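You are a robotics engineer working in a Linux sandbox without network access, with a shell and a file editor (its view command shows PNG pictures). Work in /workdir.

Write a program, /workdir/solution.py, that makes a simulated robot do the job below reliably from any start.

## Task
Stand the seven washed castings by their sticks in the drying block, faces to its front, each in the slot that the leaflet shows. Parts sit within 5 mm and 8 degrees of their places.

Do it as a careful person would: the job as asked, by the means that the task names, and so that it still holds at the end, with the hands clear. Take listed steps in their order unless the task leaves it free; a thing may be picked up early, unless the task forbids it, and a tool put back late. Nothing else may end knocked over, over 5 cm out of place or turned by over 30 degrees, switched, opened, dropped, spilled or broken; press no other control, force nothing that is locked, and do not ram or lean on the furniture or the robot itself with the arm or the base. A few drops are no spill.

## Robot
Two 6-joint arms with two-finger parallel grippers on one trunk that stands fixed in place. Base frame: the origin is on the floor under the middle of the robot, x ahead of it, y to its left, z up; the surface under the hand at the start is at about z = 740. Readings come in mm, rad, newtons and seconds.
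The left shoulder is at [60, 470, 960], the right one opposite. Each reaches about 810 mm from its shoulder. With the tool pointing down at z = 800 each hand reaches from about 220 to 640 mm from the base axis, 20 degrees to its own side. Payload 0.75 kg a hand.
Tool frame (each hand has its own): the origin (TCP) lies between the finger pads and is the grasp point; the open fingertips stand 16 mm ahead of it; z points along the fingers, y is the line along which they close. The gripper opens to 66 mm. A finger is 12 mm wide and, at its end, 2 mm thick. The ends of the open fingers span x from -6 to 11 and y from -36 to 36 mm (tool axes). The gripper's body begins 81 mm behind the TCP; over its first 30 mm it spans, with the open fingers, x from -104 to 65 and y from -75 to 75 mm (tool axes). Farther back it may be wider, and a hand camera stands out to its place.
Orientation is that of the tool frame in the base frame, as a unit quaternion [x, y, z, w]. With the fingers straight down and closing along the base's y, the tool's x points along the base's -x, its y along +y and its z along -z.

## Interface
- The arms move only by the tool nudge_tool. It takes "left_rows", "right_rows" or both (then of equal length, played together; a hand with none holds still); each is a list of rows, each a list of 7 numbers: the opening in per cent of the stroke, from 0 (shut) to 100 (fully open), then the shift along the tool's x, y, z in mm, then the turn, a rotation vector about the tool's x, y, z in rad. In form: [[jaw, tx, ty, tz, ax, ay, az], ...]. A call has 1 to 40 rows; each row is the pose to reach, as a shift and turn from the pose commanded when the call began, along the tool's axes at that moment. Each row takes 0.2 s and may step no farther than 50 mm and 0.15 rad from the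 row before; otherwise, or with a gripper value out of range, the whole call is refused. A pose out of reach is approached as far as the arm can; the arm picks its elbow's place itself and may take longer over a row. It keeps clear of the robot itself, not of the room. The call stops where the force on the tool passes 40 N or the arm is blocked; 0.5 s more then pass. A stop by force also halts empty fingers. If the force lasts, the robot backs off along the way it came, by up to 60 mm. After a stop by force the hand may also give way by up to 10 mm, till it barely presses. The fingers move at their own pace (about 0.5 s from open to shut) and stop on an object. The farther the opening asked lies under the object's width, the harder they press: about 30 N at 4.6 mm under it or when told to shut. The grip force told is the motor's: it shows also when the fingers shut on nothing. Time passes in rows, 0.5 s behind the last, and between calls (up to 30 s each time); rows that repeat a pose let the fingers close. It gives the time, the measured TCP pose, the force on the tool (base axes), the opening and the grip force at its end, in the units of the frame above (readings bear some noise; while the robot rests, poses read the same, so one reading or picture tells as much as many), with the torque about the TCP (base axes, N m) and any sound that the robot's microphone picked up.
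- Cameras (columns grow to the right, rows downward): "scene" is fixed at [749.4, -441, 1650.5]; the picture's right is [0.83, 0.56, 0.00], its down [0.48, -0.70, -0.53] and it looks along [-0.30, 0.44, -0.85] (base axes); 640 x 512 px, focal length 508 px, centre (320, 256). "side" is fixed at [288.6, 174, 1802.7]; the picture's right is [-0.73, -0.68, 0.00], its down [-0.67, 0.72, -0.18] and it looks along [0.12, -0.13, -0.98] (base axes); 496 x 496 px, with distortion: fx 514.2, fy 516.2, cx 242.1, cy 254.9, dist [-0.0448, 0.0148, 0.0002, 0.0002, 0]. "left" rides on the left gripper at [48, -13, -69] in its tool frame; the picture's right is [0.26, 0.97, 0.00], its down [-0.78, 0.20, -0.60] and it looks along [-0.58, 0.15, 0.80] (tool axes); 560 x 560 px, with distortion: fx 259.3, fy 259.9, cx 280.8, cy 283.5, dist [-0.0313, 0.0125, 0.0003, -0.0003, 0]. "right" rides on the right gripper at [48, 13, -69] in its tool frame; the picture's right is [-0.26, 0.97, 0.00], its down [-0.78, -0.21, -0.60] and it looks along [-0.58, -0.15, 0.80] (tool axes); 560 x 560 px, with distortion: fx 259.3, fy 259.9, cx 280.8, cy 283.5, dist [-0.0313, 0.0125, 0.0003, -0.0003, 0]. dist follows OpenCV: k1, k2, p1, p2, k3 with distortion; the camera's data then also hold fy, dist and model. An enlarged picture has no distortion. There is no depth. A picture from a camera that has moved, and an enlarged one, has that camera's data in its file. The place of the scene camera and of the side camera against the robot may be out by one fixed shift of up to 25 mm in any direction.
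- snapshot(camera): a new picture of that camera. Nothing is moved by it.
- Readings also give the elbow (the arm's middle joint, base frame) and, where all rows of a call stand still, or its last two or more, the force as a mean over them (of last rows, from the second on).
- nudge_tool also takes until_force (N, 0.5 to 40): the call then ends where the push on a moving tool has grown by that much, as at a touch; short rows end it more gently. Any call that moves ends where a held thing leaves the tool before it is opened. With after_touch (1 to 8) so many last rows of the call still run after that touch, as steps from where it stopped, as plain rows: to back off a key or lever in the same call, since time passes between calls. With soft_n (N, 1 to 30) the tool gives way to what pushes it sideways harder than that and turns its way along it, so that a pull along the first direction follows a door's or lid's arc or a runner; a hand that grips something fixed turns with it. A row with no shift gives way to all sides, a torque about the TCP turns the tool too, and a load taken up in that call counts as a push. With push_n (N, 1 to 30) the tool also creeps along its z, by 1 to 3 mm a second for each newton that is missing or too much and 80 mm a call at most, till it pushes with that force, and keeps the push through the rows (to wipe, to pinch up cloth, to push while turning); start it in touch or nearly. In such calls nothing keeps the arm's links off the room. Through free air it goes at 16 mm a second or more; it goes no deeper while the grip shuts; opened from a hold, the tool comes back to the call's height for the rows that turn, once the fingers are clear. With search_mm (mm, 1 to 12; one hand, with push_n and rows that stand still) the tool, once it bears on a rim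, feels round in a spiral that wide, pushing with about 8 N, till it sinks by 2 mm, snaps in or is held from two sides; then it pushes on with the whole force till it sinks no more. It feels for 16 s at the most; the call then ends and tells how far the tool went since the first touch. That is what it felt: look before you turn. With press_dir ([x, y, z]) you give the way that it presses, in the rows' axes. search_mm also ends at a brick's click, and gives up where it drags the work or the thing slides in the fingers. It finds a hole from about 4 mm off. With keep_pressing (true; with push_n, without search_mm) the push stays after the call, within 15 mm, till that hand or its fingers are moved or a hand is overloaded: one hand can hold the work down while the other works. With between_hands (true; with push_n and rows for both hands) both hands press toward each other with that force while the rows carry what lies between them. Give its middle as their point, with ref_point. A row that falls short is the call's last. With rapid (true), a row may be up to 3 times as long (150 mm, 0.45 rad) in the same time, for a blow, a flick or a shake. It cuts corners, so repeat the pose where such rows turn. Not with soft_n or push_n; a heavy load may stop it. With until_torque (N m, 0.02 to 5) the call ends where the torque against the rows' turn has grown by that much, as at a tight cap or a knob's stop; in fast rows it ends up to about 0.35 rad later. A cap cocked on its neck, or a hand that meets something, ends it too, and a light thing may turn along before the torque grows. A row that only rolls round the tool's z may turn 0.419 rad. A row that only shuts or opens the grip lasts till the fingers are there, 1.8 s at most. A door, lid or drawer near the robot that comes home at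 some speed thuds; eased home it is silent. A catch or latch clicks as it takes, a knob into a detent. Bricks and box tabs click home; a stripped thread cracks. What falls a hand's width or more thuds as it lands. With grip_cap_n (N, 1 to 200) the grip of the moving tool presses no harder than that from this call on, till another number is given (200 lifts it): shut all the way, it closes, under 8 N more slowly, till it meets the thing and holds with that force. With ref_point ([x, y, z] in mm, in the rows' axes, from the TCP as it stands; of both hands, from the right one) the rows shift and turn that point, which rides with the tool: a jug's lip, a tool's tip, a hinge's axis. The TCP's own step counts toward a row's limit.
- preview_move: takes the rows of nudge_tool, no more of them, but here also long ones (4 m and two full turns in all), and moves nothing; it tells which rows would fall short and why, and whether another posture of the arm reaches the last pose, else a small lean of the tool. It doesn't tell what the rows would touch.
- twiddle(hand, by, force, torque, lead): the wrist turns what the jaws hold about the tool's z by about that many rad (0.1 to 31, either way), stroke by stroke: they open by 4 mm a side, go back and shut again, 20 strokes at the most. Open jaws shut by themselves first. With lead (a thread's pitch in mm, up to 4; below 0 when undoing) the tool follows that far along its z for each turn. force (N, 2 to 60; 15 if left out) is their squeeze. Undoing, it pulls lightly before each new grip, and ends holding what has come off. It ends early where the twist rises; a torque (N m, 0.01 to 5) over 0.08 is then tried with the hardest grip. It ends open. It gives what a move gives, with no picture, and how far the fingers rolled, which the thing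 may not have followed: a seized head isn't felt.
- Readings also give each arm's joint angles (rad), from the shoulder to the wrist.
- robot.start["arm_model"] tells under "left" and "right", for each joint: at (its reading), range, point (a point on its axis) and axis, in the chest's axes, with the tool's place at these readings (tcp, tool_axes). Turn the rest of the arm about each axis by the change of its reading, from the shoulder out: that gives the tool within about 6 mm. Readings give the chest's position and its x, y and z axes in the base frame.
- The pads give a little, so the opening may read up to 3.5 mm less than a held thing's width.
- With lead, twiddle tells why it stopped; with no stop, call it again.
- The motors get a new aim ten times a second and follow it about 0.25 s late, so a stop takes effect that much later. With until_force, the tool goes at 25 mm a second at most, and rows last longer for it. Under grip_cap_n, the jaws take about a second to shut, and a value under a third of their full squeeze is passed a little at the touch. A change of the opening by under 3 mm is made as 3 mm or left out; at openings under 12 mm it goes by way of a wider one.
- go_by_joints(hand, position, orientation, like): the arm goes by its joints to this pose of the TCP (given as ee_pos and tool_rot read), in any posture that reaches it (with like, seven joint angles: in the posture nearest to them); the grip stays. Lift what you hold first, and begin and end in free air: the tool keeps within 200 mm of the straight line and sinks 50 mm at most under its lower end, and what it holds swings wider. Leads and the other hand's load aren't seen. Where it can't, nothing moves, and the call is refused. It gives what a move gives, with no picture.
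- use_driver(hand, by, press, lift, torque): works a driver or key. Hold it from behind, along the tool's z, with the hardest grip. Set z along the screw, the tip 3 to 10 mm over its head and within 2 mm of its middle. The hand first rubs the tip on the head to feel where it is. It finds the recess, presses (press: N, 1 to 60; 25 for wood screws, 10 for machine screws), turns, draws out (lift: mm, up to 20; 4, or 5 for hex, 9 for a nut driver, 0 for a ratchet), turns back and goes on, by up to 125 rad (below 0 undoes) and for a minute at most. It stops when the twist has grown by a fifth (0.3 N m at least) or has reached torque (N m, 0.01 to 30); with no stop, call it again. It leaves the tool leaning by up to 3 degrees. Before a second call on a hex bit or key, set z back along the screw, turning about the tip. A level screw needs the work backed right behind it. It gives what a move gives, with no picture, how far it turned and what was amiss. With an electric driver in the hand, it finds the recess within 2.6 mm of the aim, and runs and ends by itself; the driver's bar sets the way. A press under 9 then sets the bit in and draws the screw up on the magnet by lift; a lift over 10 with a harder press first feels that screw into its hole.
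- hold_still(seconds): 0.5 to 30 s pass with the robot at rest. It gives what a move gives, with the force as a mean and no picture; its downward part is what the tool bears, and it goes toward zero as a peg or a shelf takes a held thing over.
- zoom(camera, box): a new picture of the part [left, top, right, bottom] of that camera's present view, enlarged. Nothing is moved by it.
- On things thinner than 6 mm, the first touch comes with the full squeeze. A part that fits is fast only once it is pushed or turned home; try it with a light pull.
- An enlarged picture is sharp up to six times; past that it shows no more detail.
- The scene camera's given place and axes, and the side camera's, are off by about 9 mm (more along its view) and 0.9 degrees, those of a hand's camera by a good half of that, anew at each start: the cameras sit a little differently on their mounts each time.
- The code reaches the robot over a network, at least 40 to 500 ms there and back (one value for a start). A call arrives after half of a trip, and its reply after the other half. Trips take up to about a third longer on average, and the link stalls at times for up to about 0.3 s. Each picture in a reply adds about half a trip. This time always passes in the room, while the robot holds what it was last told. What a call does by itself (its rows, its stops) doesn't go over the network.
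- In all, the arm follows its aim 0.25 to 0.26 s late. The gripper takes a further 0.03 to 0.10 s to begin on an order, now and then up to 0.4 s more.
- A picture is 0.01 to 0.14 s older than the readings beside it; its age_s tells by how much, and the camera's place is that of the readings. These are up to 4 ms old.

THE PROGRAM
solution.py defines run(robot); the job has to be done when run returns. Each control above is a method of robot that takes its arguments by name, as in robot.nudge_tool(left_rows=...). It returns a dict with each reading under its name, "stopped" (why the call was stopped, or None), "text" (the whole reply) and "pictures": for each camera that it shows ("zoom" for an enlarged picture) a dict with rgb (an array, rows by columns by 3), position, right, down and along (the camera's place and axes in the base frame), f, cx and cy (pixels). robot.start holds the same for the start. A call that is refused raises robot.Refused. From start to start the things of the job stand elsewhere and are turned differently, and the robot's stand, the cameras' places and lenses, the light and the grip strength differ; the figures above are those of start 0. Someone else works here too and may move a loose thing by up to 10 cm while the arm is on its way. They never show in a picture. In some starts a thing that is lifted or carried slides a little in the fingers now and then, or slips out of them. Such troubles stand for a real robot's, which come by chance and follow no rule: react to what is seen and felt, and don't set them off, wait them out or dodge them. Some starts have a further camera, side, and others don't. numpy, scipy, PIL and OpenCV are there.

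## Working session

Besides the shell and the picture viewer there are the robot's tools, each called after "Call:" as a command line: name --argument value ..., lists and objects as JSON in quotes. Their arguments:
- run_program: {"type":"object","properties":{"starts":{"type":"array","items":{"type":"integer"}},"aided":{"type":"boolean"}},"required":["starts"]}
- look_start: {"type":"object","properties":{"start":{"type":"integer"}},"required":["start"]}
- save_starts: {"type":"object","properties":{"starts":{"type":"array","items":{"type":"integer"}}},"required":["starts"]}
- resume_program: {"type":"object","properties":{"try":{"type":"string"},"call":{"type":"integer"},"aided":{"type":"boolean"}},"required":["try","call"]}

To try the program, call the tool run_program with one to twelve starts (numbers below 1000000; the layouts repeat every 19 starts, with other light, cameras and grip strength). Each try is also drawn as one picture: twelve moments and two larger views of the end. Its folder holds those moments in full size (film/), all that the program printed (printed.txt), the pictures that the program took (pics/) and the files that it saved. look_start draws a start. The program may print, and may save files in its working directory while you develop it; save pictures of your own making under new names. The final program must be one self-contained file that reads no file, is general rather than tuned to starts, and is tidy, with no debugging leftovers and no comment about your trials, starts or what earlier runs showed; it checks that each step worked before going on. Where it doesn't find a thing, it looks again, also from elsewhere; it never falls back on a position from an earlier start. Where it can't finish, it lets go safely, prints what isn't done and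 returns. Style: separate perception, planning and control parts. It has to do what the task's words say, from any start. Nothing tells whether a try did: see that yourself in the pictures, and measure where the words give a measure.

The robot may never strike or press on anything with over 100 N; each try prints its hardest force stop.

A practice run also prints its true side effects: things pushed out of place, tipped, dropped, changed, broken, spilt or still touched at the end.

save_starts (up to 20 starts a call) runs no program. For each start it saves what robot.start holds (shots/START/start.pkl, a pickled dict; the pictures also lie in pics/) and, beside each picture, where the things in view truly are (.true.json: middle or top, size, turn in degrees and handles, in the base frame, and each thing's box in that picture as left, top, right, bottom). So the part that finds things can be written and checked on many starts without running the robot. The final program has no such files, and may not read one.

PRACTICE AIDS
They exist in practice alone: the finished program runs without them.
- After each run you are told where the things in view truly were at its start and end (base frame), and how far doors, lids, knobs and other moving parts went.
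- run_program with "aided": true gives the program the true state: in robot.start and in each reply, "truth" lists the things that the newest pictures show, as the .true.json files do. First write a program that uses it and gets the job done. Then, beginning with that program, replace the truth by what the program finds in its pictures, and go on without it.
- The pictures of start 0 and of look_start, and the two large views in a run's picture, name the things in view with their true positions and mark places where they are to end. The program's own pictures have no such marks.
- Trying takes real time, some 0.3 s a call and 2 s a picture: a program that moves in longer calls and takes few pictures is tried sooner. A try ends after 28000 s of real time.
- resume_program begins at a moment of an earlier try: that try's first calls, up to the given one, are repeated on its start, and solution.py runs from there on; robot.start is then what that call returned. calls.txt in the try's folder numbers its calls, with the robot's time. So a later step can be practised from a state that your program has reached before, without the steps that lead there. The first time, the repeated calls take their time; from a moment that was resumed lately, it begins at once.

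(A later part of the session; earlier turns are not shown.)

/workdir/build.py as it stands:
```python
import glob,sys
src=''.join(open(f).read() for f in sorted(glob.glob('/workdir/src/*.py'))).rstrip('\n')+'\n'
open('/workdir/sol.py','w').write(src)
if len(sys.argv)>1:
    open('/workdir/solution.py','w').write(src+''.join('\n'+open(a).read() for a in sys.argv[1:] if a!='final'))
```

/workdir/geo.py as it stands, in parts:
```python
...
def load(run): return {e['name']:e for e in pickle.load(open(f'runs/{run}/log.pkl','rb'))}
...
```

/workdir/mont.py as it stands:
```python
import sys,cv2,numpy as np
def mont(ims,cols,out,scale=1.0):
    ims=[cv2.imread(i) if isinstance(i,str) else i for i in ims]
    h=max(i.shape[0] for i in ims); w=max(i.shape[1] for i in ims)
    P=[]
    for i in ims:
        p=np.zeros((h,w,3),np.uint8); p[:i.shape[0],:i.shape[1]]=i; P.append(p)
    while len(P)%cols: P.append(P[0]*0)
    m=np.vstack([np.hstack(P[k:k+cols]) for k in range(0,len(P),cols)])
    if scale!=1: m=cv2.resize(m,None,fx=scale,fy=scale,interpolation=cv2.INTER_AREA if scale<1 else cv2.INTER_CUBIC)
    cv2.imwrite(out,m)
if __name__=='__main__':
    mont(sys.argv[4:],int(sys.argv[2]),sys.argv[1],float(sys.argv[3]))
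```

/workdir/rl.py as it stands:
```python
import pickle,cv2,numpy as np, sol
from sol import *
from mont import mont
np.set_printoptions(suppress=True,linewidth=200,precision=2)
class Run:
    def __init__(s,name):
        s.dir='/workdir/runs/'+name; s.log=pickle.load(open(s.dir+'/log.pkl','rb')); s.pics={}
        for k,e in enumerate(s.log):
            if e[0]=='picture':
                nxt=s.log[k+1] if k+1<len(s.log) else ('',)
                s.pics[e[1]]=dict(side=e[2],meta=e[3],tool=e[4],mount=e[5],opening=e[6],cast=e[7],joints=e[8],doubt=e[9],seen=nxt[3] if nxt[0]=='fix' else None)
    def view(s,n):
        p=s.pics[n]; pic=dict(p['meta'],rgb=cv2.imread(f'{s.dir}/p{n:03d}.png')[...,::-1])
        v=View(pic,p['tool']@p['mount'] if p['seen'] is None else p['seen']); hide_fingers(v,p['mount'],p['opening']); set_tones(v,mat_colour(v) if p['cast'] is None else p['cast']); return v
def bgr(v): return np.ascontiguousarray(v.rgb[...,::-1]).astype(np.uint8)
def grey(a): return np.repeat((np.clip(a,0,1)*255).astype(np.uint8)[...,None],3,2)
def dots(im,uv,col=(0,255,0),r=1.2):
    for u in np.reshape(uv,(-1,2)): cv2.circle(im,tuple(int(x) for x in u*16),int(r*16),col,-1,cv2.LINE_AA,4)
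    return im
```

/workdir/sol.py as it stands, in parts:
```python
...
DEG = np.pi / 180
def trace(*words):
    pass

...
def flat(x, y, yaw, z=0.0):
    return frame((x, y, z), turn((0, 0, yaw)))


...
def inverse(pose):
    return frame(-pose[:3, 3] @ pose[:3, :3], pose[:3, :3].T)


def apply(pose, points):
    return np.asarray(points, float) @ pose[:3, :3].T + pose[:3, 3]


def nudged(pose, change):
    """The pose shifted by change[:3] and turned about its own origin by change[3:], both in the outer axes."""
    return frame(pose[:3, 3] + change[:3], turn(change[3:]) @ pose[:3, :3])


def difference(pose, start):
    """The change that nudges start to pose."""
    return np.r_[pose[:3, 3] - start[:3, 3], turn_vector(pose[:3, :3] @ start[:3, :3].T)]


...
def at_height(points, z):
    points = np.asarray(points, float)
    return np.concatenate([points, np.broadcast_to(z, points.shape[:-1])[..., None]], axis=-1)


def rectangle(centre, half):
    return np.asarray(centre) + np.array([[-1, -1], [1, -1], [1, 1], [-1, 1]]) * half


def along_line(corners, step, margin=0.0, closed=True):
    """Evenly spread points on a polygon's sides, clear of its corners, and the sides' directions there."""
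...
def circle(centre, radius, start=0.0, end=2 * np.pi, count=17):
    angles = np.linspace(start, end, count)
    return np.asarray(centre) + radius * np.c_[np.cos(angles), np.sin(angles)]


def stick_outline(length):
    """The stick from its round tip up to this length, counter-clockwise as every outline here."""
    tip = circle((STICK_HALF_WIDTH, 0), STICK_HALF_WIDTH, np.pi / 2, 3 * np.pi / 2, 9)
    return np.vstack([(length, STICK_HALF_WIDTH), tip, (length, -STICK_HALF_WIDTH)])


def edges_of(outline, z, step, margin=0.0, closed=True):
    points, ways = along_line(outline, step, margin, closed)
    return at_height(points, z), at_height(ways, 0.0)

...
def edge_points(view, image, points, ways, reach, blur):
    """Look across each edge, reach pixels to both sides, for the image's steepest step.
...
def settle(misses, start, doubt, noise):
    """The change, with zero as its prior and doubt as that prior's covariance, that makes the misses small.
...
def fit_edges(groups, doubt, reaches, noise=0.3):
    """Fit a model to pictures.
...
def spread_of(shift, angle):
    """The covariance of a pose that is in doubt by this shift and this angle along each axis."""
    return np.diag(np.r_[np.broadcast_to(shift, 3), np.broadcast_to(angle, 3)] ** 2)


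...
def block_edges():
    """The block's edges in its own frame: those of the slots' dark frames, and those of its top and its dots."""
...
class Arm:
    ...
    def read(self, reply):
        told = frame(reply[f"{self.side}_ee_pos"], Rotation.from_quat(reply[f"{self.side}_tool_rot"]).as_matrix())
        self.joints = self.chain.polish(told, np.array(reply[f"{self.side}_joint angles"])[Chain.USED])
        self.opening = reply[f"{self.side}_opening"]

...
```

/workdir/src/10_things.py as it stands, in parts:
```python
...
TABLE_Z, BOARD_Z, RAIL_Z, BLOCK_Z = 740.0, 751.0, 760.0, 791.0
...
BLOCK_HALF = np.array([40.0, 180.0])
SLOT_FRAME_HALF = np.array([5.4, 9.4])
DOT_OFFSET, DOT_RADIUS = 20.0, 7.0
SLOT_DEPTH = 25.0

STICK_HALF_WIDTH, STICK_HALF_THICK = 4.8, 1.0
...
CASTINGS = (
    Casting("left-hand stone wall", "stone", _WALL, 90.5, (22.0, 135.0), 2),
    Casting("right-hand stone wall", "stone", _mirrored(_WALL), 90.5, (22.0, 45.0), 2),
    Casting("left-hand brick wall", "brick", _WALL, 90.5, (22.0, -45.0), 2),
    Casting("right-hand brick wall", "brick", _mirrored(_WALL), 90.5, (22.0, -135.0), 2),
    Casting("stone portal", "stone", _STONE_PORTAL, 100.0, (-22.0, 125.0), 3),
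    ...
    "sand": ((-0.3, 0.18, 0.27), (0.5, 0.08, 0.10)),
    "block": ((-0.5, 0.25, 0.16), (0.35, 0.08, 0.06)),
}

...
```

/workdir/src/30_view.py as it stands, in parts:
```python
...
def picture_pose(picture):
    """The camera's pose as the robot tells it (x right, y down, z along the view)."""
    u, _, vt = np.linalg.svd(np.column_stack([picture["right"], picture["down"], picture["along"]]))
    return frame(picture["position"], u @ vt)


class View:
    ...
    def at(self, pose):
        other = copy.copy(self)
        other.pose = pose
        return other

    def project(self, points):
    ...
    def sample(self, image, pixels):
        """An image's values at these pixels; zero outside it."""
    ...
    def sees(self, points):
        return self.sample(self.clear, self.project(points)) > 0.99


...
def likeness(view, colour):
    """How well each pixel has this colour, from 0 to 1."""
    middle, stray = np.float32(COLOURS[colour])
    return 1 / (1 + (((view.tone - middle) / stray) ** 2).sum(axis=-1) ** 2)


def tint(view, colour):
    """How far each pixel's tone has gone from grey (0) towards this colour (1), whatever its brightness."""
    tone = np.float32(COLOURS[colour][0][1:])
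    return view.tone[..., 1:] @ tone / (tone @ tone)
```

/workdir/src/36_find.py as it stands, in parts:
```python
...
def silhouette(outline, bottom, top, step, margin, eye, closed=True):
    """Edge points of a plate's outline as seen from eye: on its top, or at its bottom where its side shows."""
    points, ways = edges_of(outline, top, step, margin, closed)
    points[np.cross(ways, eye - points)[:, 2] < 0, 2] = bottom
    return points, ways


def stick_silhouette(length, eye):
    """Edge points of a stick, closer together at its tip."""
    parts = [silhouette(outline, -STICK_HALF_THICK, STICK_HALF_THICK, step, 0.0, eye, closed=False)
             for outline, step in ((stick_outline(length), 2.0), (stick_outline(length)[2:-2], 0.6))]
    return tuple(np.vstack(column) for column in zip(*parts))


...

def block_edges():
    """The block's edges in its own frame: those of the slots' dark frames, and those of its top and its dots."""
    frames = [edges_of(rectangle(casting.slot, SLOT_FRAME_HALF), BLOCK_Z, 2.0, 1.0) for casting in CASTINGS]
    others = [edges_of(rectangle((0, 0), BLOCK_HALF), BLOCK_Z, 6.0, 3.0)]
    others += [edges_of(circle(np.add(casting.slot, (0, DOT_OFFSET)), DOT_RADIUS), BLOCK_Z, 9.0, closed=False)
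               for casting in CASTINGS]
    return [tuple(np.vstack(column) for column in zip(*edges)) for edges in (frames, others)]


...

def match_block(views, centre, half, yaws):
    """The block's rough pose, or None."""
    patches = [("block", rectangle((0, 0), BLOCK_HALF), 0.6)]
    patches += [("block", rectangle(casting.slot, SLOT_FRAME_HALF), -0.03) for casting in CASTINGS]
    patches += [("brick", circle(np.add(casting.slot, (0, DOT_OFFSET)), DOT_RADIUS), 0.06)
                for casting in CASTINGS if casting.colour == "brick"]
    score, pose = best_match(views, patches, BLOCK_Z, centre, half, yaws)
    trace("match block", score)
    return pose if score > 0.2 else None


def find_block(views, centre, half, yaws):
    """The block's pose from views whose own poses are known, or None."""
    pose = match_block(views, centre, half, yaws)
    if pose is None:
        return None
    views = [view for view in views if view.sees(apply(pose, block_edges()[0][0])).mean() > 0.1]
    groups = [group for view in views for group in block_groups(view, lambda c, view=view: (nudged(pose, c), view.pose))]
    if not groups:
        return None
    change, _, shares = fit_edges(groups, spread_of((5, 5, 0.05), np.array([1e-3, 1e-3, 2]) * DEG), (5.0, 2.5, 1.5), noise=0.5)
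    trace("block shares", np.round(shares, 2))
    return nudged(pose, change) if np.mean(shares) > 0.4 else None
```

```bash
cd /workdir/runs/010_start0 && grep -v "^match" log.txt | cut -c1-150 | sed -n '/t=5[0-9]/,$p' | grep -v "^  \[p" | head -120; ls p0*.png | tail -1
```

```text
  t=50.0 right tcp [   1.6 -405.2  813.9] open 24.0 grip 0.0 F [1.1, 0.7, 1.8]  
learn right [-0.9   1.16 -0.56  0.08  0.29  0.03] 0 [1.27 1.22 0.68 0.43 0.51 0.17]
fit casting [0.65 0.88]
casting (array([ -56.71, -405.09,  761.04]), np.float64(-0.2131117793517743))
  t=52.4 right tcp [   1.1 -406.3  783.1] open 24.0 grip 0.0 F [1.7, 0.1, 2.0]  
err [ 1.68 -0.95 -0.29]
learn right [-0.02  0.29  0.13 -0.07 -0.1   0.03] 0 [1.08 1.27 0.52 0.57 0.54 0.2 ]
fit casting [0.38 0.88]
casting (array([ -56.79, -405.07,  761.08]), np.float64(-0.15555976825350598))
  t=54.7 right tcp [  -3.  -404.7  769.7] open 24.0 grip 0.0 F [-0.5, -0.4, 1.6]  
err [-2.33  0.55  0.24]
  t=56.1 right tcp [  -3.4 -404.6  769.5] open 8.9 grip 30.3 F [-1.5, -0.1, 2.1]  
  t=58.4 right tcp [  -5.9 -406.7  786.3] open 8.9 grip 29.6 F [2.8, 0.5, -2.5]  
  t=60.9 right tcp [  -3.6 -405.4  899. ] open 8.9 grip 30.7 F [-0.6, -0.2, -3.5]  
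  t=67.6 right tcp [ 80.2  45.4 893.4] open 8.9 grip 30.0 F [-4.4, -9.5, 0.9]  
  t=68.4 right tcp [ 82.6  45.8 894.6] open 8.9 grip 29.5 F [-4.7, -9.3, 1.6]  
err [0.82 0.16 0.14]
shares [np.float64(0.01984126984126984), np.float64(0.026246719160104987)]
learn right [-0.74  1.79  4.7   2.88  0.11 -2.14] 5 [19.8  12.06 15.32  1.63  2.55  2.06]
  t=70.8 right tcp [ 81.1  45.7 868.3] open 8.9 grip 30.1 F [-1.7, -1.9, 0.8]  
err [-0.73  0.03 -1.18]
shares [np.float64(0.19841269841269843), np.float64(0.06561679790026247)]
learn right [ 3.41 -0.06 -3.71 -0.96 -0.52 -0.2 ] 4 [2.95 3.31 5.14 0.95 1.68 1.43]
  t=73.0 right tcp [ 80.6  49.3 858. ] open 8.9 grip 30.5 F [1.2, 2.6, 1.6]  
err [-1.19  3.62  3.49]
shares [np.float64(0.31746031746031744), np.float64(0.22309711286089237)]
learn right [ 2.32 -1.09  0.95 -0.83  1.71  0.76] 30 [1.59 2.85 1.5  0.68 0.66 1.27]
  t=74.9 right tcp [ 81.3  43.5 847.6] open 8.9 grip 29.9 F [0.5, 0.9, 0.9]  
err [-0.55 -2.17 -0.9 ]
shares [np.float64(0.16071428571428573), np.float64(0.31496062992125984)]
learn right [ 1.98 -1.3  -2.78  0.38 -0.96  0.05] 14 [1.14 1.72 1.2  0.39 0.57 0.96]
  t=76.3 right tcp [ 81.   44.8 844. ] open 8.9 grip 29.9 F [-4.0, -6.1, 1.4]  
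err [-0.8  -0.74 -4.03]
  t=78.0 right tcp [ 82.2  46.3 848.4] open 8.9 grip 29.9 F [-3.8, -7.0, 1.2]  
err -3 [0.39 0.62 6.94]
  t=79.6 right tcp [ 82.5  46.2 847.5] open 23.8 grip 0.0 F [-4.6, -8.7, 2.4]  
  t=82.3 right tcp [ 46.1  43.9 855.1] open 23.9 grip 0.1 F [3.9, 9.1, -2.9]  
  t=85.2 right tcp [ -4.1  -4.8 919.2] open 23.9 grip 0.0 F [3.3, 6.2, -1.7]  
  t=90.3 right tcp [ -68.5 -380.   966.8] open 23.9 grip 0.0 F [5.4, 1.3, 0.8]  
  t=92.8 left tcp [ -4.9 393.1 878.1] open 23.6 grip 0.1 F [-4.7, 0.5, 1.0]  
  t=94.8 left tcp [ -4.4 396.6 812.9] open 23.6 grip 0.0 F [1.0, 0.2, 1.2]  
learn left [-1.93 -0.39 -0.6  -0.09  0.03 -0.07] 0 [1.24 1.13 0.53 0.35 0.44 0.14]
fit casting [0.05 0.84]
casting (array([-56.84, 394.9 , 761.01]), np.float64(0.11104443632282669))
  t=97.2 left tcp [ -6.1 393.6 783.7] open 23.6 grip 0.1 F [0.1, 0.0, 1.1]  
err [-0.35 -1.41  0.33]
learn left [ 0.03 -0.11 -0.49  0.02  0.03  0.  ] 0 [0.98 1.04 0.51 0.38 0.43 0.16]
fit casting [0.05 0.88]
casting (array([-56.86, 394.96, 761.01]), np.float64(0.017667365702463748))
  t=99.5 left tcp [ -5.9 395.5 768.9] open 23.6 grip 0.0 F [-0.7, -0.3, 2.5]  
err [-0.13  0.57 -0.45]
  t=100.9 left tcp [ -5.1 395.7 767.9] open 8.9 grip 30.1 F [1.7, 0.6, 6.0]  
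  t=103.2 left tcp [ -7.2 396.1 787.1] open 8.9 grip 29.8 F [3.0, -0.2, -3.2]  
  t=105.7 left tcp [ -4.6 396.  898.5] open 8.9 grip 30.3 F [1.4, -0.2, -3.2]  
  t=112.4 left tcp [ 37.9 127.5 892.9] open 8.9 grip 29.9 F [-2.3, 2.9, 0.8]  
  t=113.3 left tcp [ 39.3 124.9 892.6] open 8.9 grip 30.6 F [-2.3, 3.3, 1.0]  
err [ 0.01 -0.85 -0.16]
shares [np.float64(0.21825396825396826), np.float64(0.32808398950131235)]
learn left [-1.9   1.29  1.45 -0.35 -0.69  0.59] 2 [1.41 2.27 1.55 0.35 0.58 0.59]
  t=115.7 left tcp [ 39.8 124.9 870.1] open 8.9 grip 30.0 F [-2.0, 2.3, 1.6]  
err [ 0.51 -0.86  2.35]
shares [np.float64(0.19444444444444445), np.float64(0.3090909090909091)]
learn left [-0.73  3.26 -4.74 -0.16 -1.74 -0.48] 26 [0.35 1.37 0.75 0.17 0.24 0.37]
  t=117.9 left tcp [ 38.9 125.6 852.2] open 8.9 grip 30.4 F [-1.8, 2.3, 1.2]  
err [-0.33 -0.16 -0.6 ]
shares [np.float64(0.1038961038961039), np.float64(0.3816793893129771)]
learn left [ 0.02  1.38  0.36 -0.22  0.09 -0.28] 3 [0.39 0.94 0.4  0.11 0.14 0.28]
  t=119.3 left tcp [ 39.2 124.8 848.2] open 8.9 grip 30.4 F [-2.1, 3.0, 2.3]  
err [-0.07 -0.9   1.38]
shares [np.float64(0.19230769230769232), np.float64(0.41304347826086957)]
learn left [ 0.83  2.65 -0.57 -0.11 -0.4  -0.72] 9 [0.38 1.08 0.44 0.12 0.15 0.36]
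  t=120.7 left tcp [ 39.5 125.8 847.1] open 8.9 grip 30.2 F [-2.4, 2.3, 1.3]  
err [0.19 0.24 0.38]
  t=122.6 left tcp [ 38.9 125.2 840.6] open 8.9 grip 29.7 F [-0.8, 3.4, 1.5]  
err -3 [-0.31 -0.54  0.83]
  t=124.5 left tcp [ 40.2 123.2 839.6] open 8.9 grip 30.4 F [-3.0, 3.6, 7.3]  
err -9 [ 0.93 -2.56  5.81]
  t=126.0 left tcp [ 39.8 124.5 834.4] open 23.9 grip 0.1 F [-1.2, 1.0, 1.1]  
  t=128.5 left tcp [  1.7 126.1 846.5] open 23.9 grip 0.0 F [2.3, -4.3, -2.8]  
  t=130.8 left tcp [-49.5 176.  910.5] open 23.9 grip 0.0 F [1.2, -3.7, -2.4]  
  t=136.7 left tcp [-69.  382.5 961.4] open 23.9 grip 0.0 F [0.3, -0.1, -2.9]  
  t=139.3 right tcp [  -6.6 -277.3  877.4] open 23.9 grip 0.1 F [-6.5, -3.8, 0.2]  
  t=141.4 right tcp [  -6.8 -275.6  813.7] open 23.9 grip 0.1 F [2.6, 0.5, 2.3]  
learn right [-2.33 -0.61  1.45 -0.42  0.1   0.74] 1 [0.86 0.72 0.39 0.24 0.34 0.1 ]
fit casting [0.51 0.89]
casting (array([ -56.61, -276.88,  761.06]), np.float64(-0.23805787445258988))
  t=143.7 right tcp [  -4.1 -277.4  784. ] open 23.9 grip 0.1 F [-3.9, -1.6, 1.5]  
err [ 1.38 -0.3   0.55]
learn right [-0.1  -0.32 -0.05  0.1   0.1  -0.07] 0 [0.79 0.78 0.43 0.33 0.39 0.14]
fit casting [0.3  0.88]
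casting (array([ -56.66, -277.02,  761.09]), np.float64(-0.15862743872332657))
  t=145.9 right tcp [  -6.1 -278.   769.2] open 23.9 grip 0.0 F [1.5, 0.7, 1.1]  
err [-0.48 -0.79 -0.29]
  t=147.4 right tcp [  -6.7 -277.2  768.6] open 8.9 grip 30.1 F [0.9, -0.5, 6.0]  
  t=149.7 right tcp [  -9.4 -280.5  785.2] open 8.9 grip 29.7 F [3.3, 1.2, -2.5]  
  t=152.3 right tcp [  -8.8 -280.1  878.8] open 0.0 grip 23.6 F [-2.2, -1.4, -0.9] stopped in row 7 (right hand): the held thing left the tool; the co
p059.png
```

View /workdir/runs/010_start0/film.png

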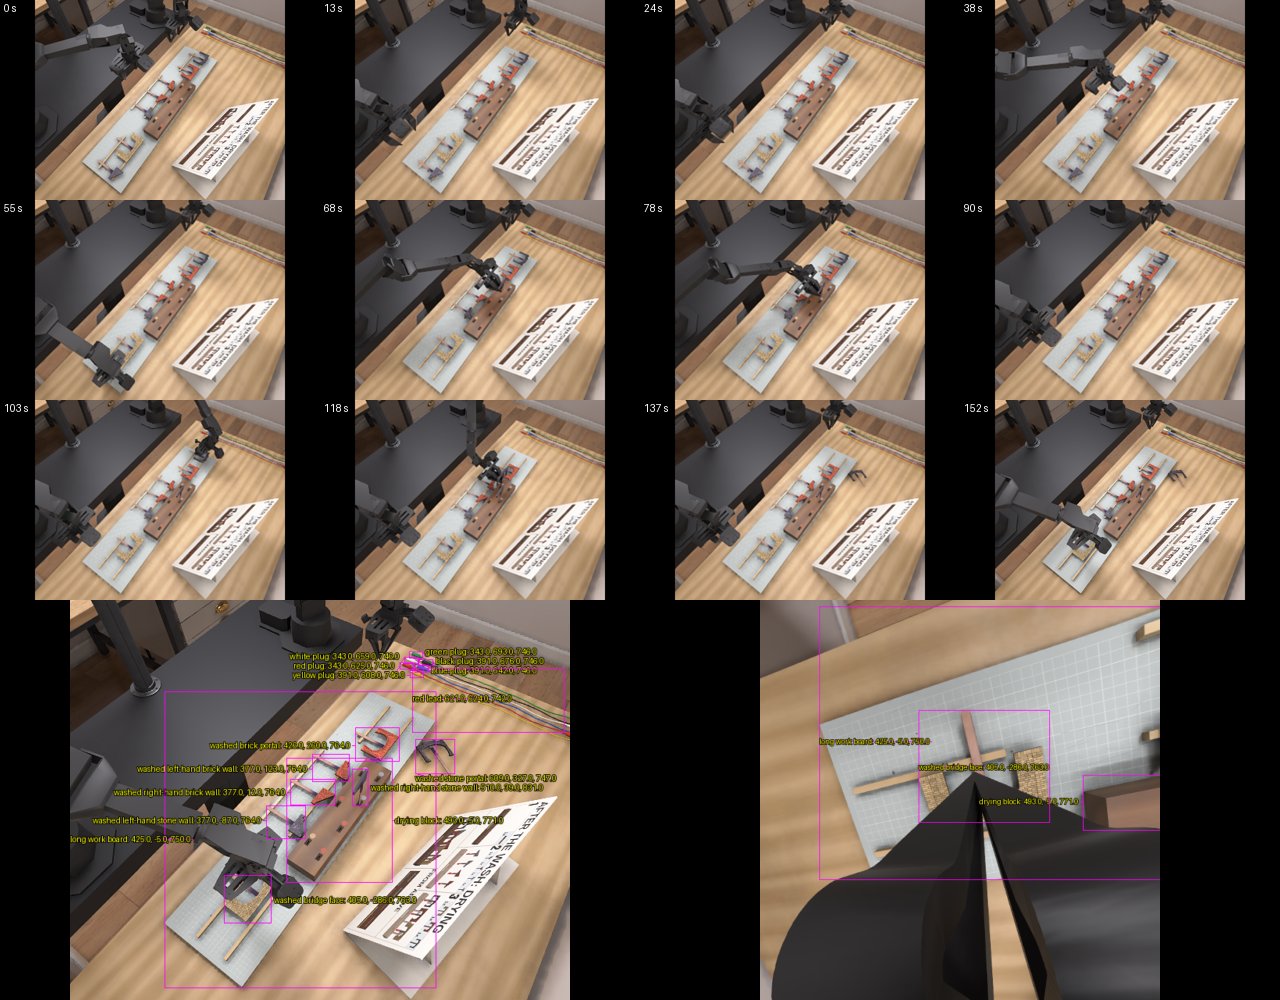

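```bash
cd /workdir && cat > t1.py <<'E'
from rl import *
R=Run('010_start0'); ims=[]
print([(n,p['side'][0],int(p['meta']['f']),int(p['tool'][2,3])) for n,p in R.pics.items() if n>18])
blk=flat(68,0,0)
for n in (24,25,30,31,42,43,48,49):
    v=R.view(n); im=bgr(v)
    if v.focal[0]<300:
        for P,W in block_edges(): dots(im,v.project(apply(blk,P)),r=.7)
    ims.append(im)
mont(ims,4,'v/a.png',.8)
E
python t1.py
```

```text
[(19, 'r', 418, 813), (20, 'r', 418, 782), (21, 'r', 802, 769), (22, 'r', 802, 786), (23, 'r', 802, 899), (24, 'r', 259, 893), (25, 'r', 455, 896), (26, 'r', 259, 867), (27, 'r', 515, 865), (28, 'r', 259, 857), (29, 'r', 549, 855), (30, 'r', 259, 846), (31, 'r', 554, 845), (32, 'r', 802, 843), (33, 'r', 802, 847), (34, 'r', 259, 846), (35, 'r', 259, 854), (36, 'r', 259, 918), (37, 'l', 418, 812), (38, 'l', 418, 783), (39, 'l', 954, 768), (40, 'l', 954, 787), (41, 'l', 954, 898), (42, 'l', 259, 892), (43, 'l', 508, 894), (44, 'l', 259, 869), (45, 'l', 505, 868), (46, 'l', 259, 851), (47, 'l', 600, 851), (48, 'l', 259, 847), (49, 'l', 646, 847), (50, 'l', 954, 846), (51, 'l', 954, 840), (52, 'l', 954, 839), (53, 'l', 259, 833), (54, 'l', 259, 846), (55, 'l', 259, 910), (56, 'r', 418, 813), (57, 'r', 418, 783), (58, 'r', 798, 768), (59, 'r', 798, 784)]
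```

View /workdir/v/a.png

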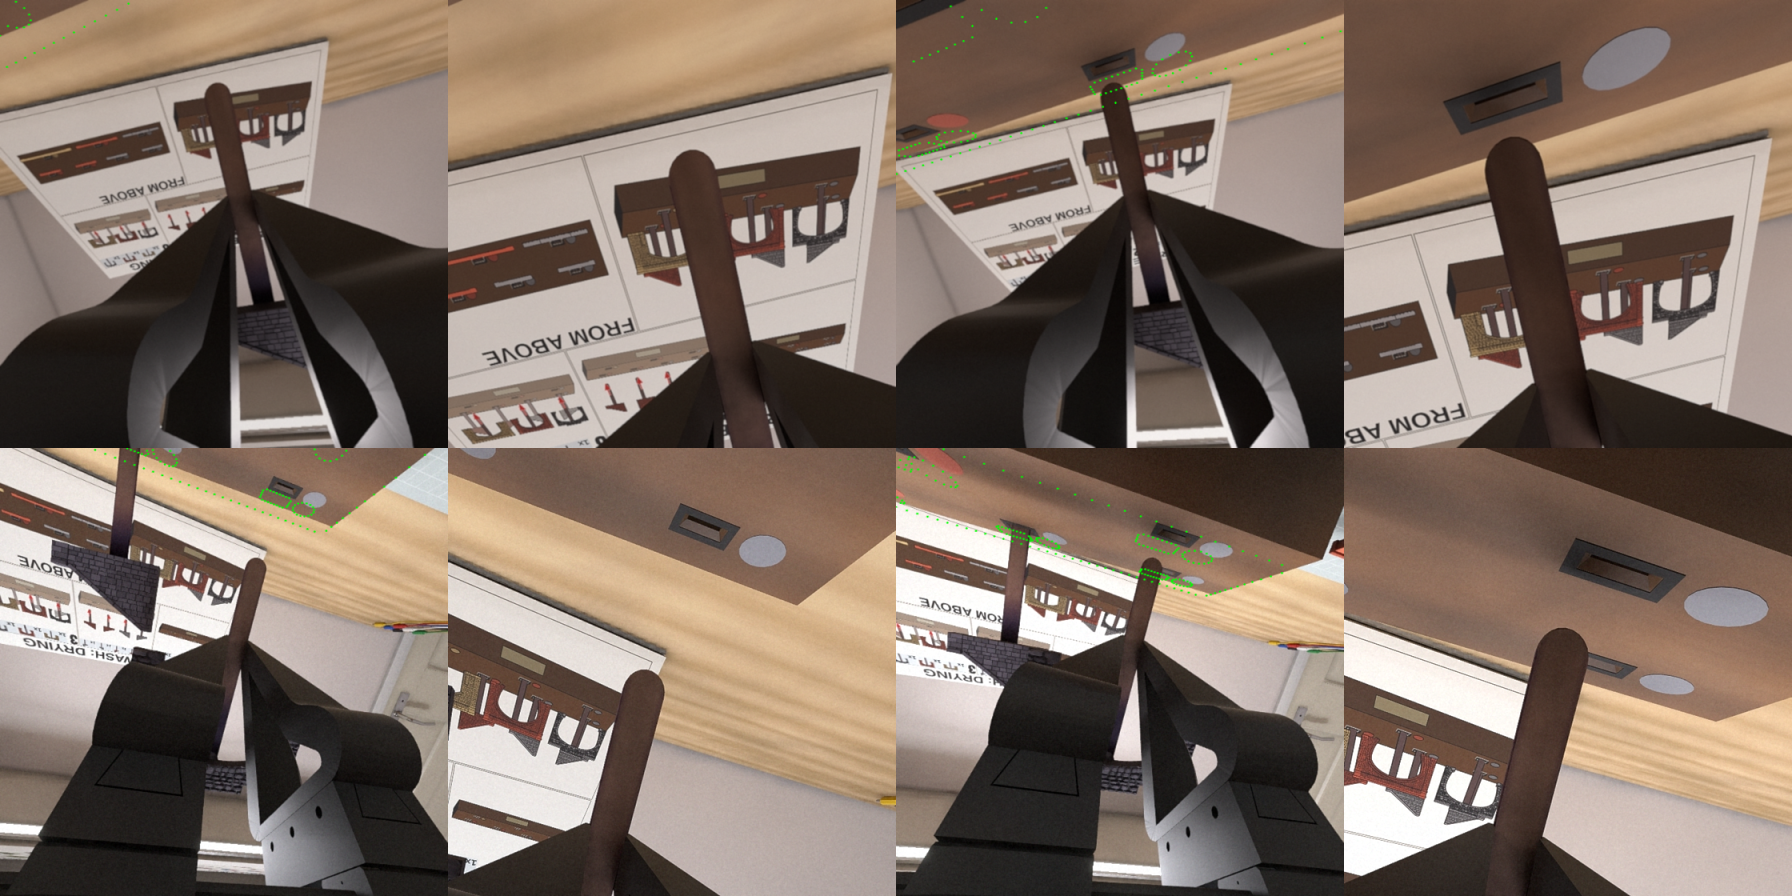

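```bash
cd /workdir
cat > t1.py <<'E'
from rl import *
R=Run('010_start0'); ims=[]
for n,pts in ((31,dict(dot=(352,72),frame=(138,130),mouth=(200,138),block=(80,60),block2=(460,60),stick=(230,260),table=(480,140),paper=(480,230))),(30,dict(red=(65,152),block=(130,90))),(49,dict(dot=(478,198),frame=(292,140),block=(100,100),front=(450,40),stick=(265,300)))):
    v=R.view(n); T=cv2.GaussianBlur(v.tone,(0,0),1.5); print(n,{k:T[y,x].round(2).tolist() for k,(x,y) in pts.items()})
for n in (31,49,48):
    v=R.view(n); ims.append(grey(tint(v,'block')*.6+.2))
v=R.view(31); ims.append(cv2.resize(bgr(v)[20:220,110:310],(560,560),interpolation=cv2.INTER_CUBIC))
v=R.view(49); ims.append(cv2.resize(bgr(v)[50:250,250:450],(560,560),interpolation=cv2.INTER_CUBIC)); ims.append(bgr(R.view(52)))
mont(ims,3,'v/a.png',.8)
E
python t1.py
```

```text
31 {'dot': [-0.36000001430511475, 0.05000000074505806, -0.05000000074505806], 'frame': [-1.399999976158142, 0.07000000029802322, -0.009999999776482582], 'mouth': [-1.440000057220459, 0.25999999046325684, 0.14000000059604645], 'block': [-0.8399999737739563, 0.2800000011920929, 0.1899999976158142], 'block2': [-0.699999988079071, 0.2800000011920929, 0.18000000715255737], 'stick': [-1.5299999713897705, 0.3700000047683716, 0.20000000298023224], 'table': [-0.23999999463558197, 0.20999999344348907, 0.25], 'paper': [0.03999999910593033, 0.05999999865889549, 0.029999999329447746]}
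30 {'red': [-0.6000000238418579, 0.6000000238418579, 0.14000000059604645], 'block': [-0.7099999785423279, 0.27000001072883606, 0.17000000178813934]}
49 {'dot': [-0.46000000834465027, 0.03999999910593033, -0.05000000074505806], 'frame': [-1.8600000143051147, 0.11999999731779099, 0.0], 'block': [-0.9200000166893005, 0.25999999046325684, 0.17000000178813934], 'front': [-1.8200000524520874, 0.36000001430511475, 0.28999999165534973], 'stick': [-1.5199999809265137, 0.3400000035762787, 0.1899999976158142]}
```

View /workdir/v/a.png

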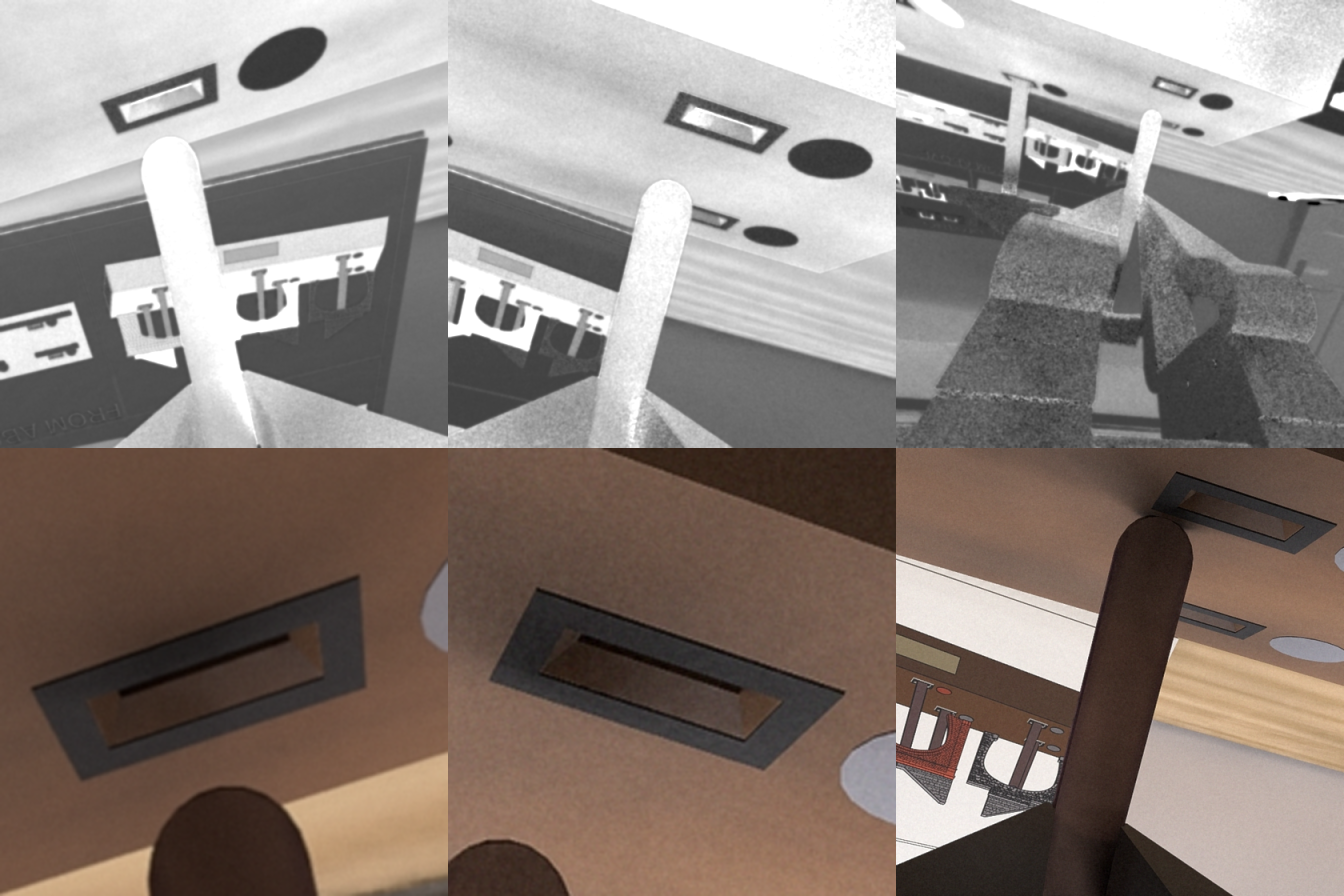

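```bash
cd /workdir && python - <<'E'
s=open('src/10_things.py').read()
s=s.replace('''    "block": ((-0.5, 0.25, 0.16), (0.35, 0.08, 0.06)),
''','''    "block": ((-0.6, 0.26, 0.165), (0.6, 0.08, 0.06)),
    "frame": ((-1.5, 0.06, 0.0), (1.0, 0.14, 0.11)),
    "stone dot": ((-0.3, 0.03, -0.05), (0.8, 0.11, 0.11)),
    "brick dot": ((-0.5, 0.62, 0.16), (0.8, 0.2, 0.15)),
    "sand dot": ((-0.2, 0.16, 0.25), (0.7, 0.08, 0.08)),
''').replace("SLOT_DEPTH = 25.0","SLOT_DEPTH, MARK_THICKNESS = 25.0, 0.25")
open('src/10_things.py','w').write(s)
s=open('src/36_find.py').read()
a=s.index("def block_edges():"); b=s.index("def match_block(")
s=s[:a]+'''def joined(edges):
    return tuple(np.vstack(column) for column in zip(*edges))


def dot_of(casting):
    return np.add(casting.slot, (0, DOT_OFFSET))


def block_groups(view, block, poses):
    """The groups for fit_edges that show the block; poses(change) gives the block's pose and the camera's."""
    eye, top = apply(inverse(block), view.pose[:3, 3]), BLOCK_Z + MARK_THICKNESS
    frames = joined(silhouette(rectangle(casting.slot, SLOT_FRAME_HALF), BLOCK_Z, top, 1.2, 0.8, eye) for casting in CASTINGS)
    dots = joined(silhouette(circle(dot_of(casting), DOT_RADIUS, count=29), BLOCK_Z, top, 9.0, 0.0, eye, closed=False)
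                  for casting in CASTINGS)
    rim = edges_of(rectangle((0, 0), BLOCK_HALF), BLOCK_Z, 5.0, 3.0)

    def model(points, ways):
        shown = view.sees(apply(block, points))

        def edges(change):
            pose, camera = poses(change)
            return apply(pose, points[shown]), ways[shown] @ pose[:3, :3].T, camera
        return edges if shown.sum() > 8 else None

    groups = [(view, -view.rgb[..., 0], 10, model(*frames)), (view, view.rgb, 15, model(*dots)), (view, view.rgb, 15, model(*rim))]
    return [group for group in groups if group[3] is not None]


def search_block_marks(view, block, reach):
    """The shift of the camera, within reach (x, y, z), at which the slots' frames and dots best cover their colours."""
    marks = []
    for casting in CASTINGS:
        ring = [along_line(rectangle(casting.slot, SLOT_FRAME_HALF + out), 12.0)[0] for out in (-1.3, 2.5)]
        marks += [("frame", *ring), (casting.colour + " dot", *(circle(dot_of(casting), r, count=7)[1:] for r in (4.5, 10.0)))]
    maps = {colour: likeness(view, colour) * view.clear for colour in {"block", *(mark[0] for mark in marks)}}

    def scores(shifts):
        def cover(colour, points):
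            return view.sample(maps[colour], view.project(apply(block, at_height(points, BLOCK_Z)) - shifts[:, None])).mean(axis=1)
        return sum(cover(colour, inside) * cover("block", around) for colour, inside, around in marks)

    best = np.zeros(3)
    for half, step in ((np.asarray(reach), np.array([3.0, 2.5, 1.5])), (np.full(3, 3.0), np.full(3, 0.6))):
        shifts = best + np.array(list(itertools.product(*(np.arange(-h, h + s, s) for h, s in zip(half, step)))))
        found = scores(shifts)
        best = shifts[np.argmax(found)]
    trace("block marks", best, found.max())
    return best if found.max() > 0.9 else None


def locate_at_block(view, block, doubt):
    """The camera's pose from the marks on the block, and its covariance.  doubt is that of the view's own pose."""
    start = view.pose
    if np.sqrt(np.diag(doubt)[:3].max()) > 1.5:
        shift = search_block_marks(view, block, np.clip(5 * np.sqrt(np.diag(doubt)[:3]), 6, 22))
        if shift is None:
            return None
        start = nudged(start, np.r_[shift, 0, 0, 0])
    groups = block_groups(view.at(start), block, lambda change: (block, nudged(start, change)))
    if len(groups) < 2:
        return None
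    change, spread, shares = fit_edges(groups, 4 * doubt + spread_of(1.0, 0.3 * DEG), (3.0, 2.0, 1.2, 0.7, 0.5), noise=0.12)
    trace("block shares", np.round(shares, 2))
    return (nudged(start, change), 9 * spread) if np.mean(shares[:2]) > 0.35 else None


'''+s[b:]
s=s.replace("""    parts = [silhouette(outline, -STICK_HALF_THICK, STICK_HALF_THICK, step, 0.0, eye, closed=False)
             for outline, step in ((stick_outline(length), 2.0), (stick_outline(length)[2:-2], 0.6))]
    return tuple(np.vstack(column) for column in zip(*parts))""","""    return joined(silhouette(outline, -STICK_HALF_THICK, STICK_HALF_THICK, step, 0.0, eye, closed=False)
                  for outline, step in ((stick_outline(length), 2.0), (stick_outline(length)[2:-2], 0.6)))""")
s=s.replace("circle(np.add(casting.slot, (0, DOT_OFFSET)), DOT_RADIUS), 0.06)","circle(dot_of(casting), DOT_RADIUS), 0.06)")
s=s.replace("""    views = [view for view in views if view.sees(apply(pose, block_edges()[0][0])).mean() > 0.1]
    groups = [group for view in views for group in block_groups(view, lambda c, view=view: (nudged(pose, c), view.pose))]""","""    groups = [group for view in views for group in block_groups(view, pose, lambda c, view=view: (nudged(pose, c), view.pose))]""")
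open('src/36_find.py','w').write(s)
E
python build.py; cat > t1.py <<'E'
from rl import *
import time
R=Run('010_start0'); ims=[]
sol.trace=lambda *a: print(*a[1:],end=' ')
blk=flat(68,0,0); out={}
for n in (26,27,28,29,30,31,42,43,44,45,46,47,48,49):
    v=R.view(n); t=time.time(); print(n,end=' '); r=locate_at_block(v,blk,spread_of(4,1.5*DEG))
    if r is None: print('none'); continue
    print(difference(r[0],v.pose)*[1,1,1,57,57,57],np.sqrt(np.diag(r[1]))*[1,1,1,57,57,57],round(time.time()-t,1)); v=v.at(r[0]); out[n]=v.pose
    if n in(26,30,31,42,48,49):
        im=bgr(v)
        for g in block_groups(v,blk,lambda c:(blk,v.pose)): dots(im,v.project(g[3](0)[0]),r=.7)
        ims.append(im[:280])
pickle.dump(out,open('v/blk.pkl','wb'))
mont(ims,3,'v/a.png',1)
E
python t1.py
```

```text
26 [-11.    9.9  13.9] 0.8981869 none
27 [-6.2 -1.3  8.2] 0.3883435 none
28 [1.  0.  5.5] 2.6268532 [1.   0.66 0.97] [ 1.25  0.42  0.67 -0.27 -2.36 -0.35] [0.31 0.53 0.42 0.15 0.19 0.26] 0.4
29 [-5.   0.6  8.8] 1.6478536 [1.   0.96 1.  ] [ 2.05 -3.09  2.89  0.61 -1.04  1.74] [0.31 1.76 0.51 0.49 0.23 0.89] 0.7
30 [-0.8  0.7  6.4] 2.7571676 [0.99 0.61 0.9 ] [-0.38  1.49  5.99 -0.58 -0.14  0.1 ] [0.24 0.5  0.3  0.11 0.11 0.26] 0.5
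31 [-2.   1.2  6.7] 1.674341 [1.   1.   0.89] [ 0.85 -2.16  4.36  0.21 -0.76  1.95] [0.4  1.89 0.5  0.46 0.24 1.04] 0.6
42 [ 4.  -3.7  4.9] 1.9765601 [1.   0.68 0.98] [ 7.54 -3.25  3.18  0.17  0.13  0.07] [0.39 0.89 0.45 0.15 0.17 0.25] 0.5
43 [ 4.  -3.7  4.9] 1.9797698 [1.   0.73 1.  ] [ 6.65 -2.76  2.69  0.09 -0.18 -0.08] [0.37 1.12 0.56 0.19 0.19 0.31] 0.5
44 [ 7.  -4.4  2.5] 4.6213484 [0.94 0.56 0.95] [ 6.78 -5.99  6.93  0.22  1.48  0.35] [0.09 0.23 0.18 0.04 0.06 0.08] 0.5
45 [ 5.2 -4.4  3.4] 4.216114 [1.  0.7 1. ] [ 6.99 -3.18  4.55  0.    0.71 -0.41] [0.12 0.25 0.23 0.05 0.07 0.09] 0.3
46 [ 7.  -4.4  1.9] 4.089256 [0.82 0.54 0.86] [ 6.86 -4.71  4.07  0.2   0.67 -0.09] [0.08 0.19 0.14 0.03 0.05 0.07] 0.2
47 [ 6.4 -5.   2.5] 3.246963 [0.85 0.82 0.92] [ 7.15 -4.09  3.97  0.15  0.68 -0.25] [0.19 0.27 0.25 0.06 0.07 0.11] 0.4
48 [ 6.4 -5.   1.9] 3.8980384 [0.83 0.55 0.83] [ 6.43 -6.58  4.96  0.24  1.09  0.46] [0.09 0.21 0.12 0.03 0.05 0.08] 0.5
49 [ 8.2 -4.4  1.3] 2.9270167 [0.8  0.86 0.86] [ 6.89 -4.68  4.22  0.1   0.86 -0.14] [0.38 0.3  0.39 0.09 0.1  0.14] 0.3
```

View /workdir/v/a.png

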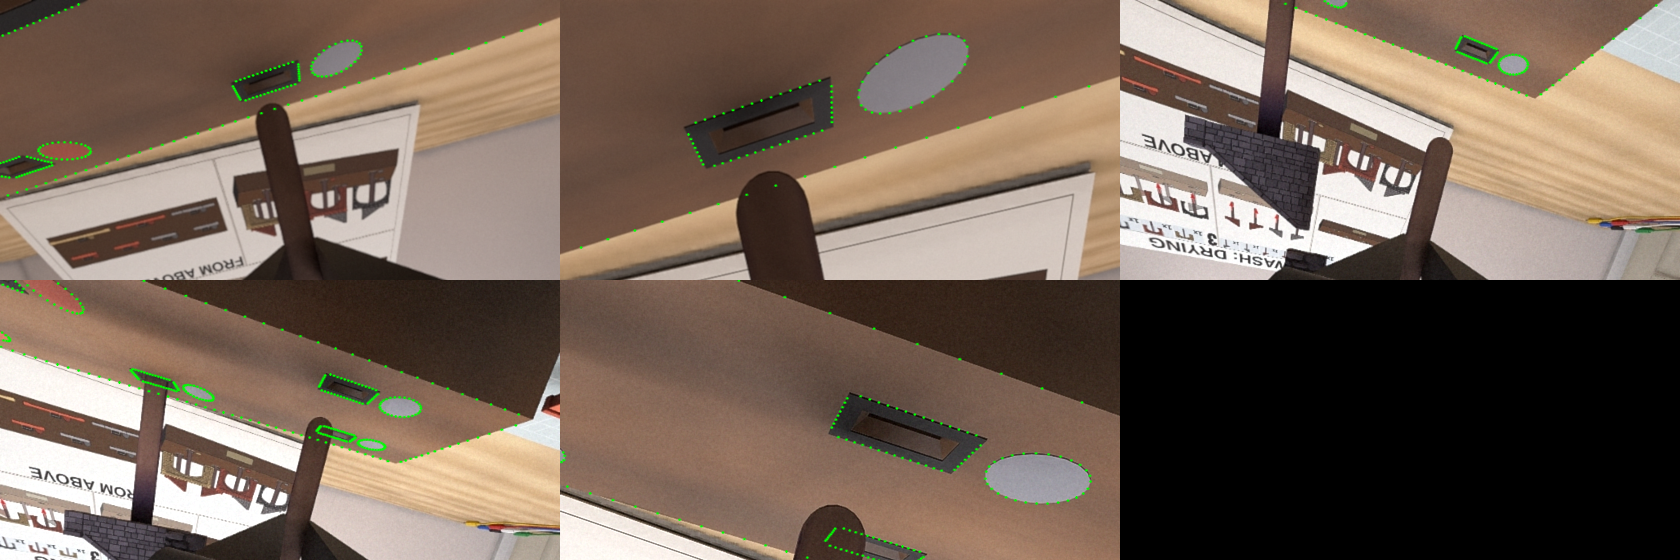

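```bash
cd /workdir && cat > t_blk.py <<'E'
from rl import *
import sys
R=Run('010_start0'); cams=pickle.load(open('v/blk.pkl','rb'))
pairs=[(28,29),(30,31),(42,43),(44,45),(46,47),(48,49)]
told=lambda n: picture_pose(R.pics[n]['meta'])
names='fx fy doty dotx r th bx by'.split(); g0=np.array([5.4,9.4,20,0,7,.25,40,180.]); NG=8+14
def edges(g,eye):
    p=g0+g[:8]; top=BLOCK_Z+p[5]; F=[];D=[]
    for k,c in enumerate(CASTINGS):
        s=np.add(c.slot,g[8+2*k:10+2*k])
        P,W=silhouette(rectangle((0,0),g0[:2]),BLOCK_Z,top,1.2,.8,eye-np.r_[c.slot,0]); P[:,:2]=P[:,:2]*p[:2]/g0[:2]+s; F.append((P,W))
        P,W=silhouette(circle((0,0),7,count=29),BLOCK_Z,top,9,0,eye-np.r_[dot_of(c),0],False); P[:,:2]=P[:,:2]*p[4]/7+s+(p[3],p[2]); D.append((P,W))
    P,W=edges_of(rectangle((0,0),BLOCK_HALF),BLOCK_Z,5,3); P[:,:2]*=p[6:8]/BLOCK_HALF
    out=[joined(F),joined(D),(P,W)]
    return [(P+(68,0,0),W) for P,W in out]
V={n:R.view(n) for pr in pairs for n in pr}
def cam(x,k,n):
    a=pairs[k][0]; return nudged(cams[a],x[NG+6*k:NG+6*k+6])@inverse(told(a))@told(n)
x=np.zeros(NG+6*len(pairs)); doubt=np.diag(np.r_[[1]*5,.3,1,1,[.3]*14,([3]*3+[.03]*3)*len(pairs)]**2)
for reach in (1.2,.8,.6):
    obs=[]
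    for k,pr in enumerate(pairs):
        for n in pr:
            v=V[n].at(cam(x,k,n)); eye=v.pose[:3,3]-(68,0,0)
            for j,(P,W) in enumerate(edges(x[:NG],eye)):
                px,nm,h=edge_points(v,-v.rgb[...,0] if j==0 else v.rgb,P,W,max(2,reach*v.focal[0]/110),1.0); u=(h>12)&v.sees(P); obs.append((k,n,j,u,px[u],nm[u],eye))
    def mis(x,split=False):
        r=[]; E={}
        for k,n,j,u,px,nm,eye in obs:
            if n not in E: E[n]=edges(x[:NG],eye)
            r.append(((V[n].at(cam(x,k,n)).project(E[n][j][0][u])-px)*nm).sum(1))
        return r if split else np.concatenate(r)
    x,sp,ok=settle(mis,x,doubt,.3); print(dict(zip(names,(g0+x[:8]).round(2).tolist())),x[8:NG].reshape(-1,2).tolist().__repr__()[:0],x[8:NG],ok.mean())
print([(o[1],o[2],round(float(np.median(np.abs(r))),2)) for o,r in zip(obs,mis(x,True)) if len(r)]); print(x[NG:].reshape(-1,6)*[1,1,1,57,57,57])
E
time python t_blk.py
```

```text
{'fx': 5.63, 'fy': 9.5, 'doty': 19.95, 'dotx': 0.17, 'r': 6.91, 'th': 0.1, 'bx': 40.02, 'by': 179.63}  [ 0.11 -0.05  0.15  0.08  0.16 -0.09  0.    0.    0.06 -0.01  0.07  0.08  0.    0.  ] 0.989786443825441
{'fx': 5.64, 'fy': 9.51, 'doty': 19.95, 'dotx': 0.17, 'r': 6.92, 'th': 0.1, 'bx': 40.02, 'by': 179.62}  [ 0.12 -0.06  0.15  0.08  0.17 -0.1   0.    0.    0.07 -0.01  0.07  0.09  0.    0.  ] 0.9907192575406032
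{'fx': 5.64, 'fy': 9.51, 'doty': 19.95, 'dotx': 0.17, 'r': 6.92, 'th': 0.1, 'bx': 40.02, 'by': 179.63}  [ 0.12 -0.06  0.15  0.08  0.17 -0.1   0.    0.    0.07 -0.01  0.07  0.09  0.    0.  ] 0.9911832946635731
[(28, 0, 0.09), (28, 1, 0.1), (28, 2, 0.04), (29, 0, 0.13), (29, 1, 0.29), (29, 2, 0.06), (30, 0, 0.07), (30, 1, 0.16), (30, 2, 0.09), (31, 0, 0.05), (31, 1, 0.16), (31, 2, 0.04), (42, 0, 0.29), (42, 1, 0.21), (42, 2, 0.24), (43, 0, 0.14), (43, 1, 0.12), (43, 2, 0.06), (44, 0, 0.07), (44, 1, 0.13), (44, 2, 0.06), (45, 0, 0.1), (45, 1, 0.08), (45, 2, 0.04), (46, 0, 0.12), (46, 1, 0.17), (46, 2, 0.09), (47, 0, 0.05), (47, 1, 0.1), (47, 2, 0.06), (48, 0, 0.15), (48, 1, 0.18), (48, 2, 0.14), (49, 0, 0.09), (49, 1, 0.12), (49, 2, 0.07)]
[[ 0.41  0.49 -0.08 -0.1   0.05 -0.19]
 [ 0.38  0.36 -0.14 -0.08  0.02 -0.17]
 [ 0.02  0.68 -0.94 -0.1  -0.29 -0.2 ]
 [ 0.24  0.41 -0.68 -0.05 -0.18 -0.14]
 [ 0.29  0.23 -0.4  -0.03 -0.1  -0.11]
 [ 0.21  0.16 -0.29 -0.04 -0.06 -0.07]]
real	1m42.711s
user	1m36.774s
sys	0m0.262s
```

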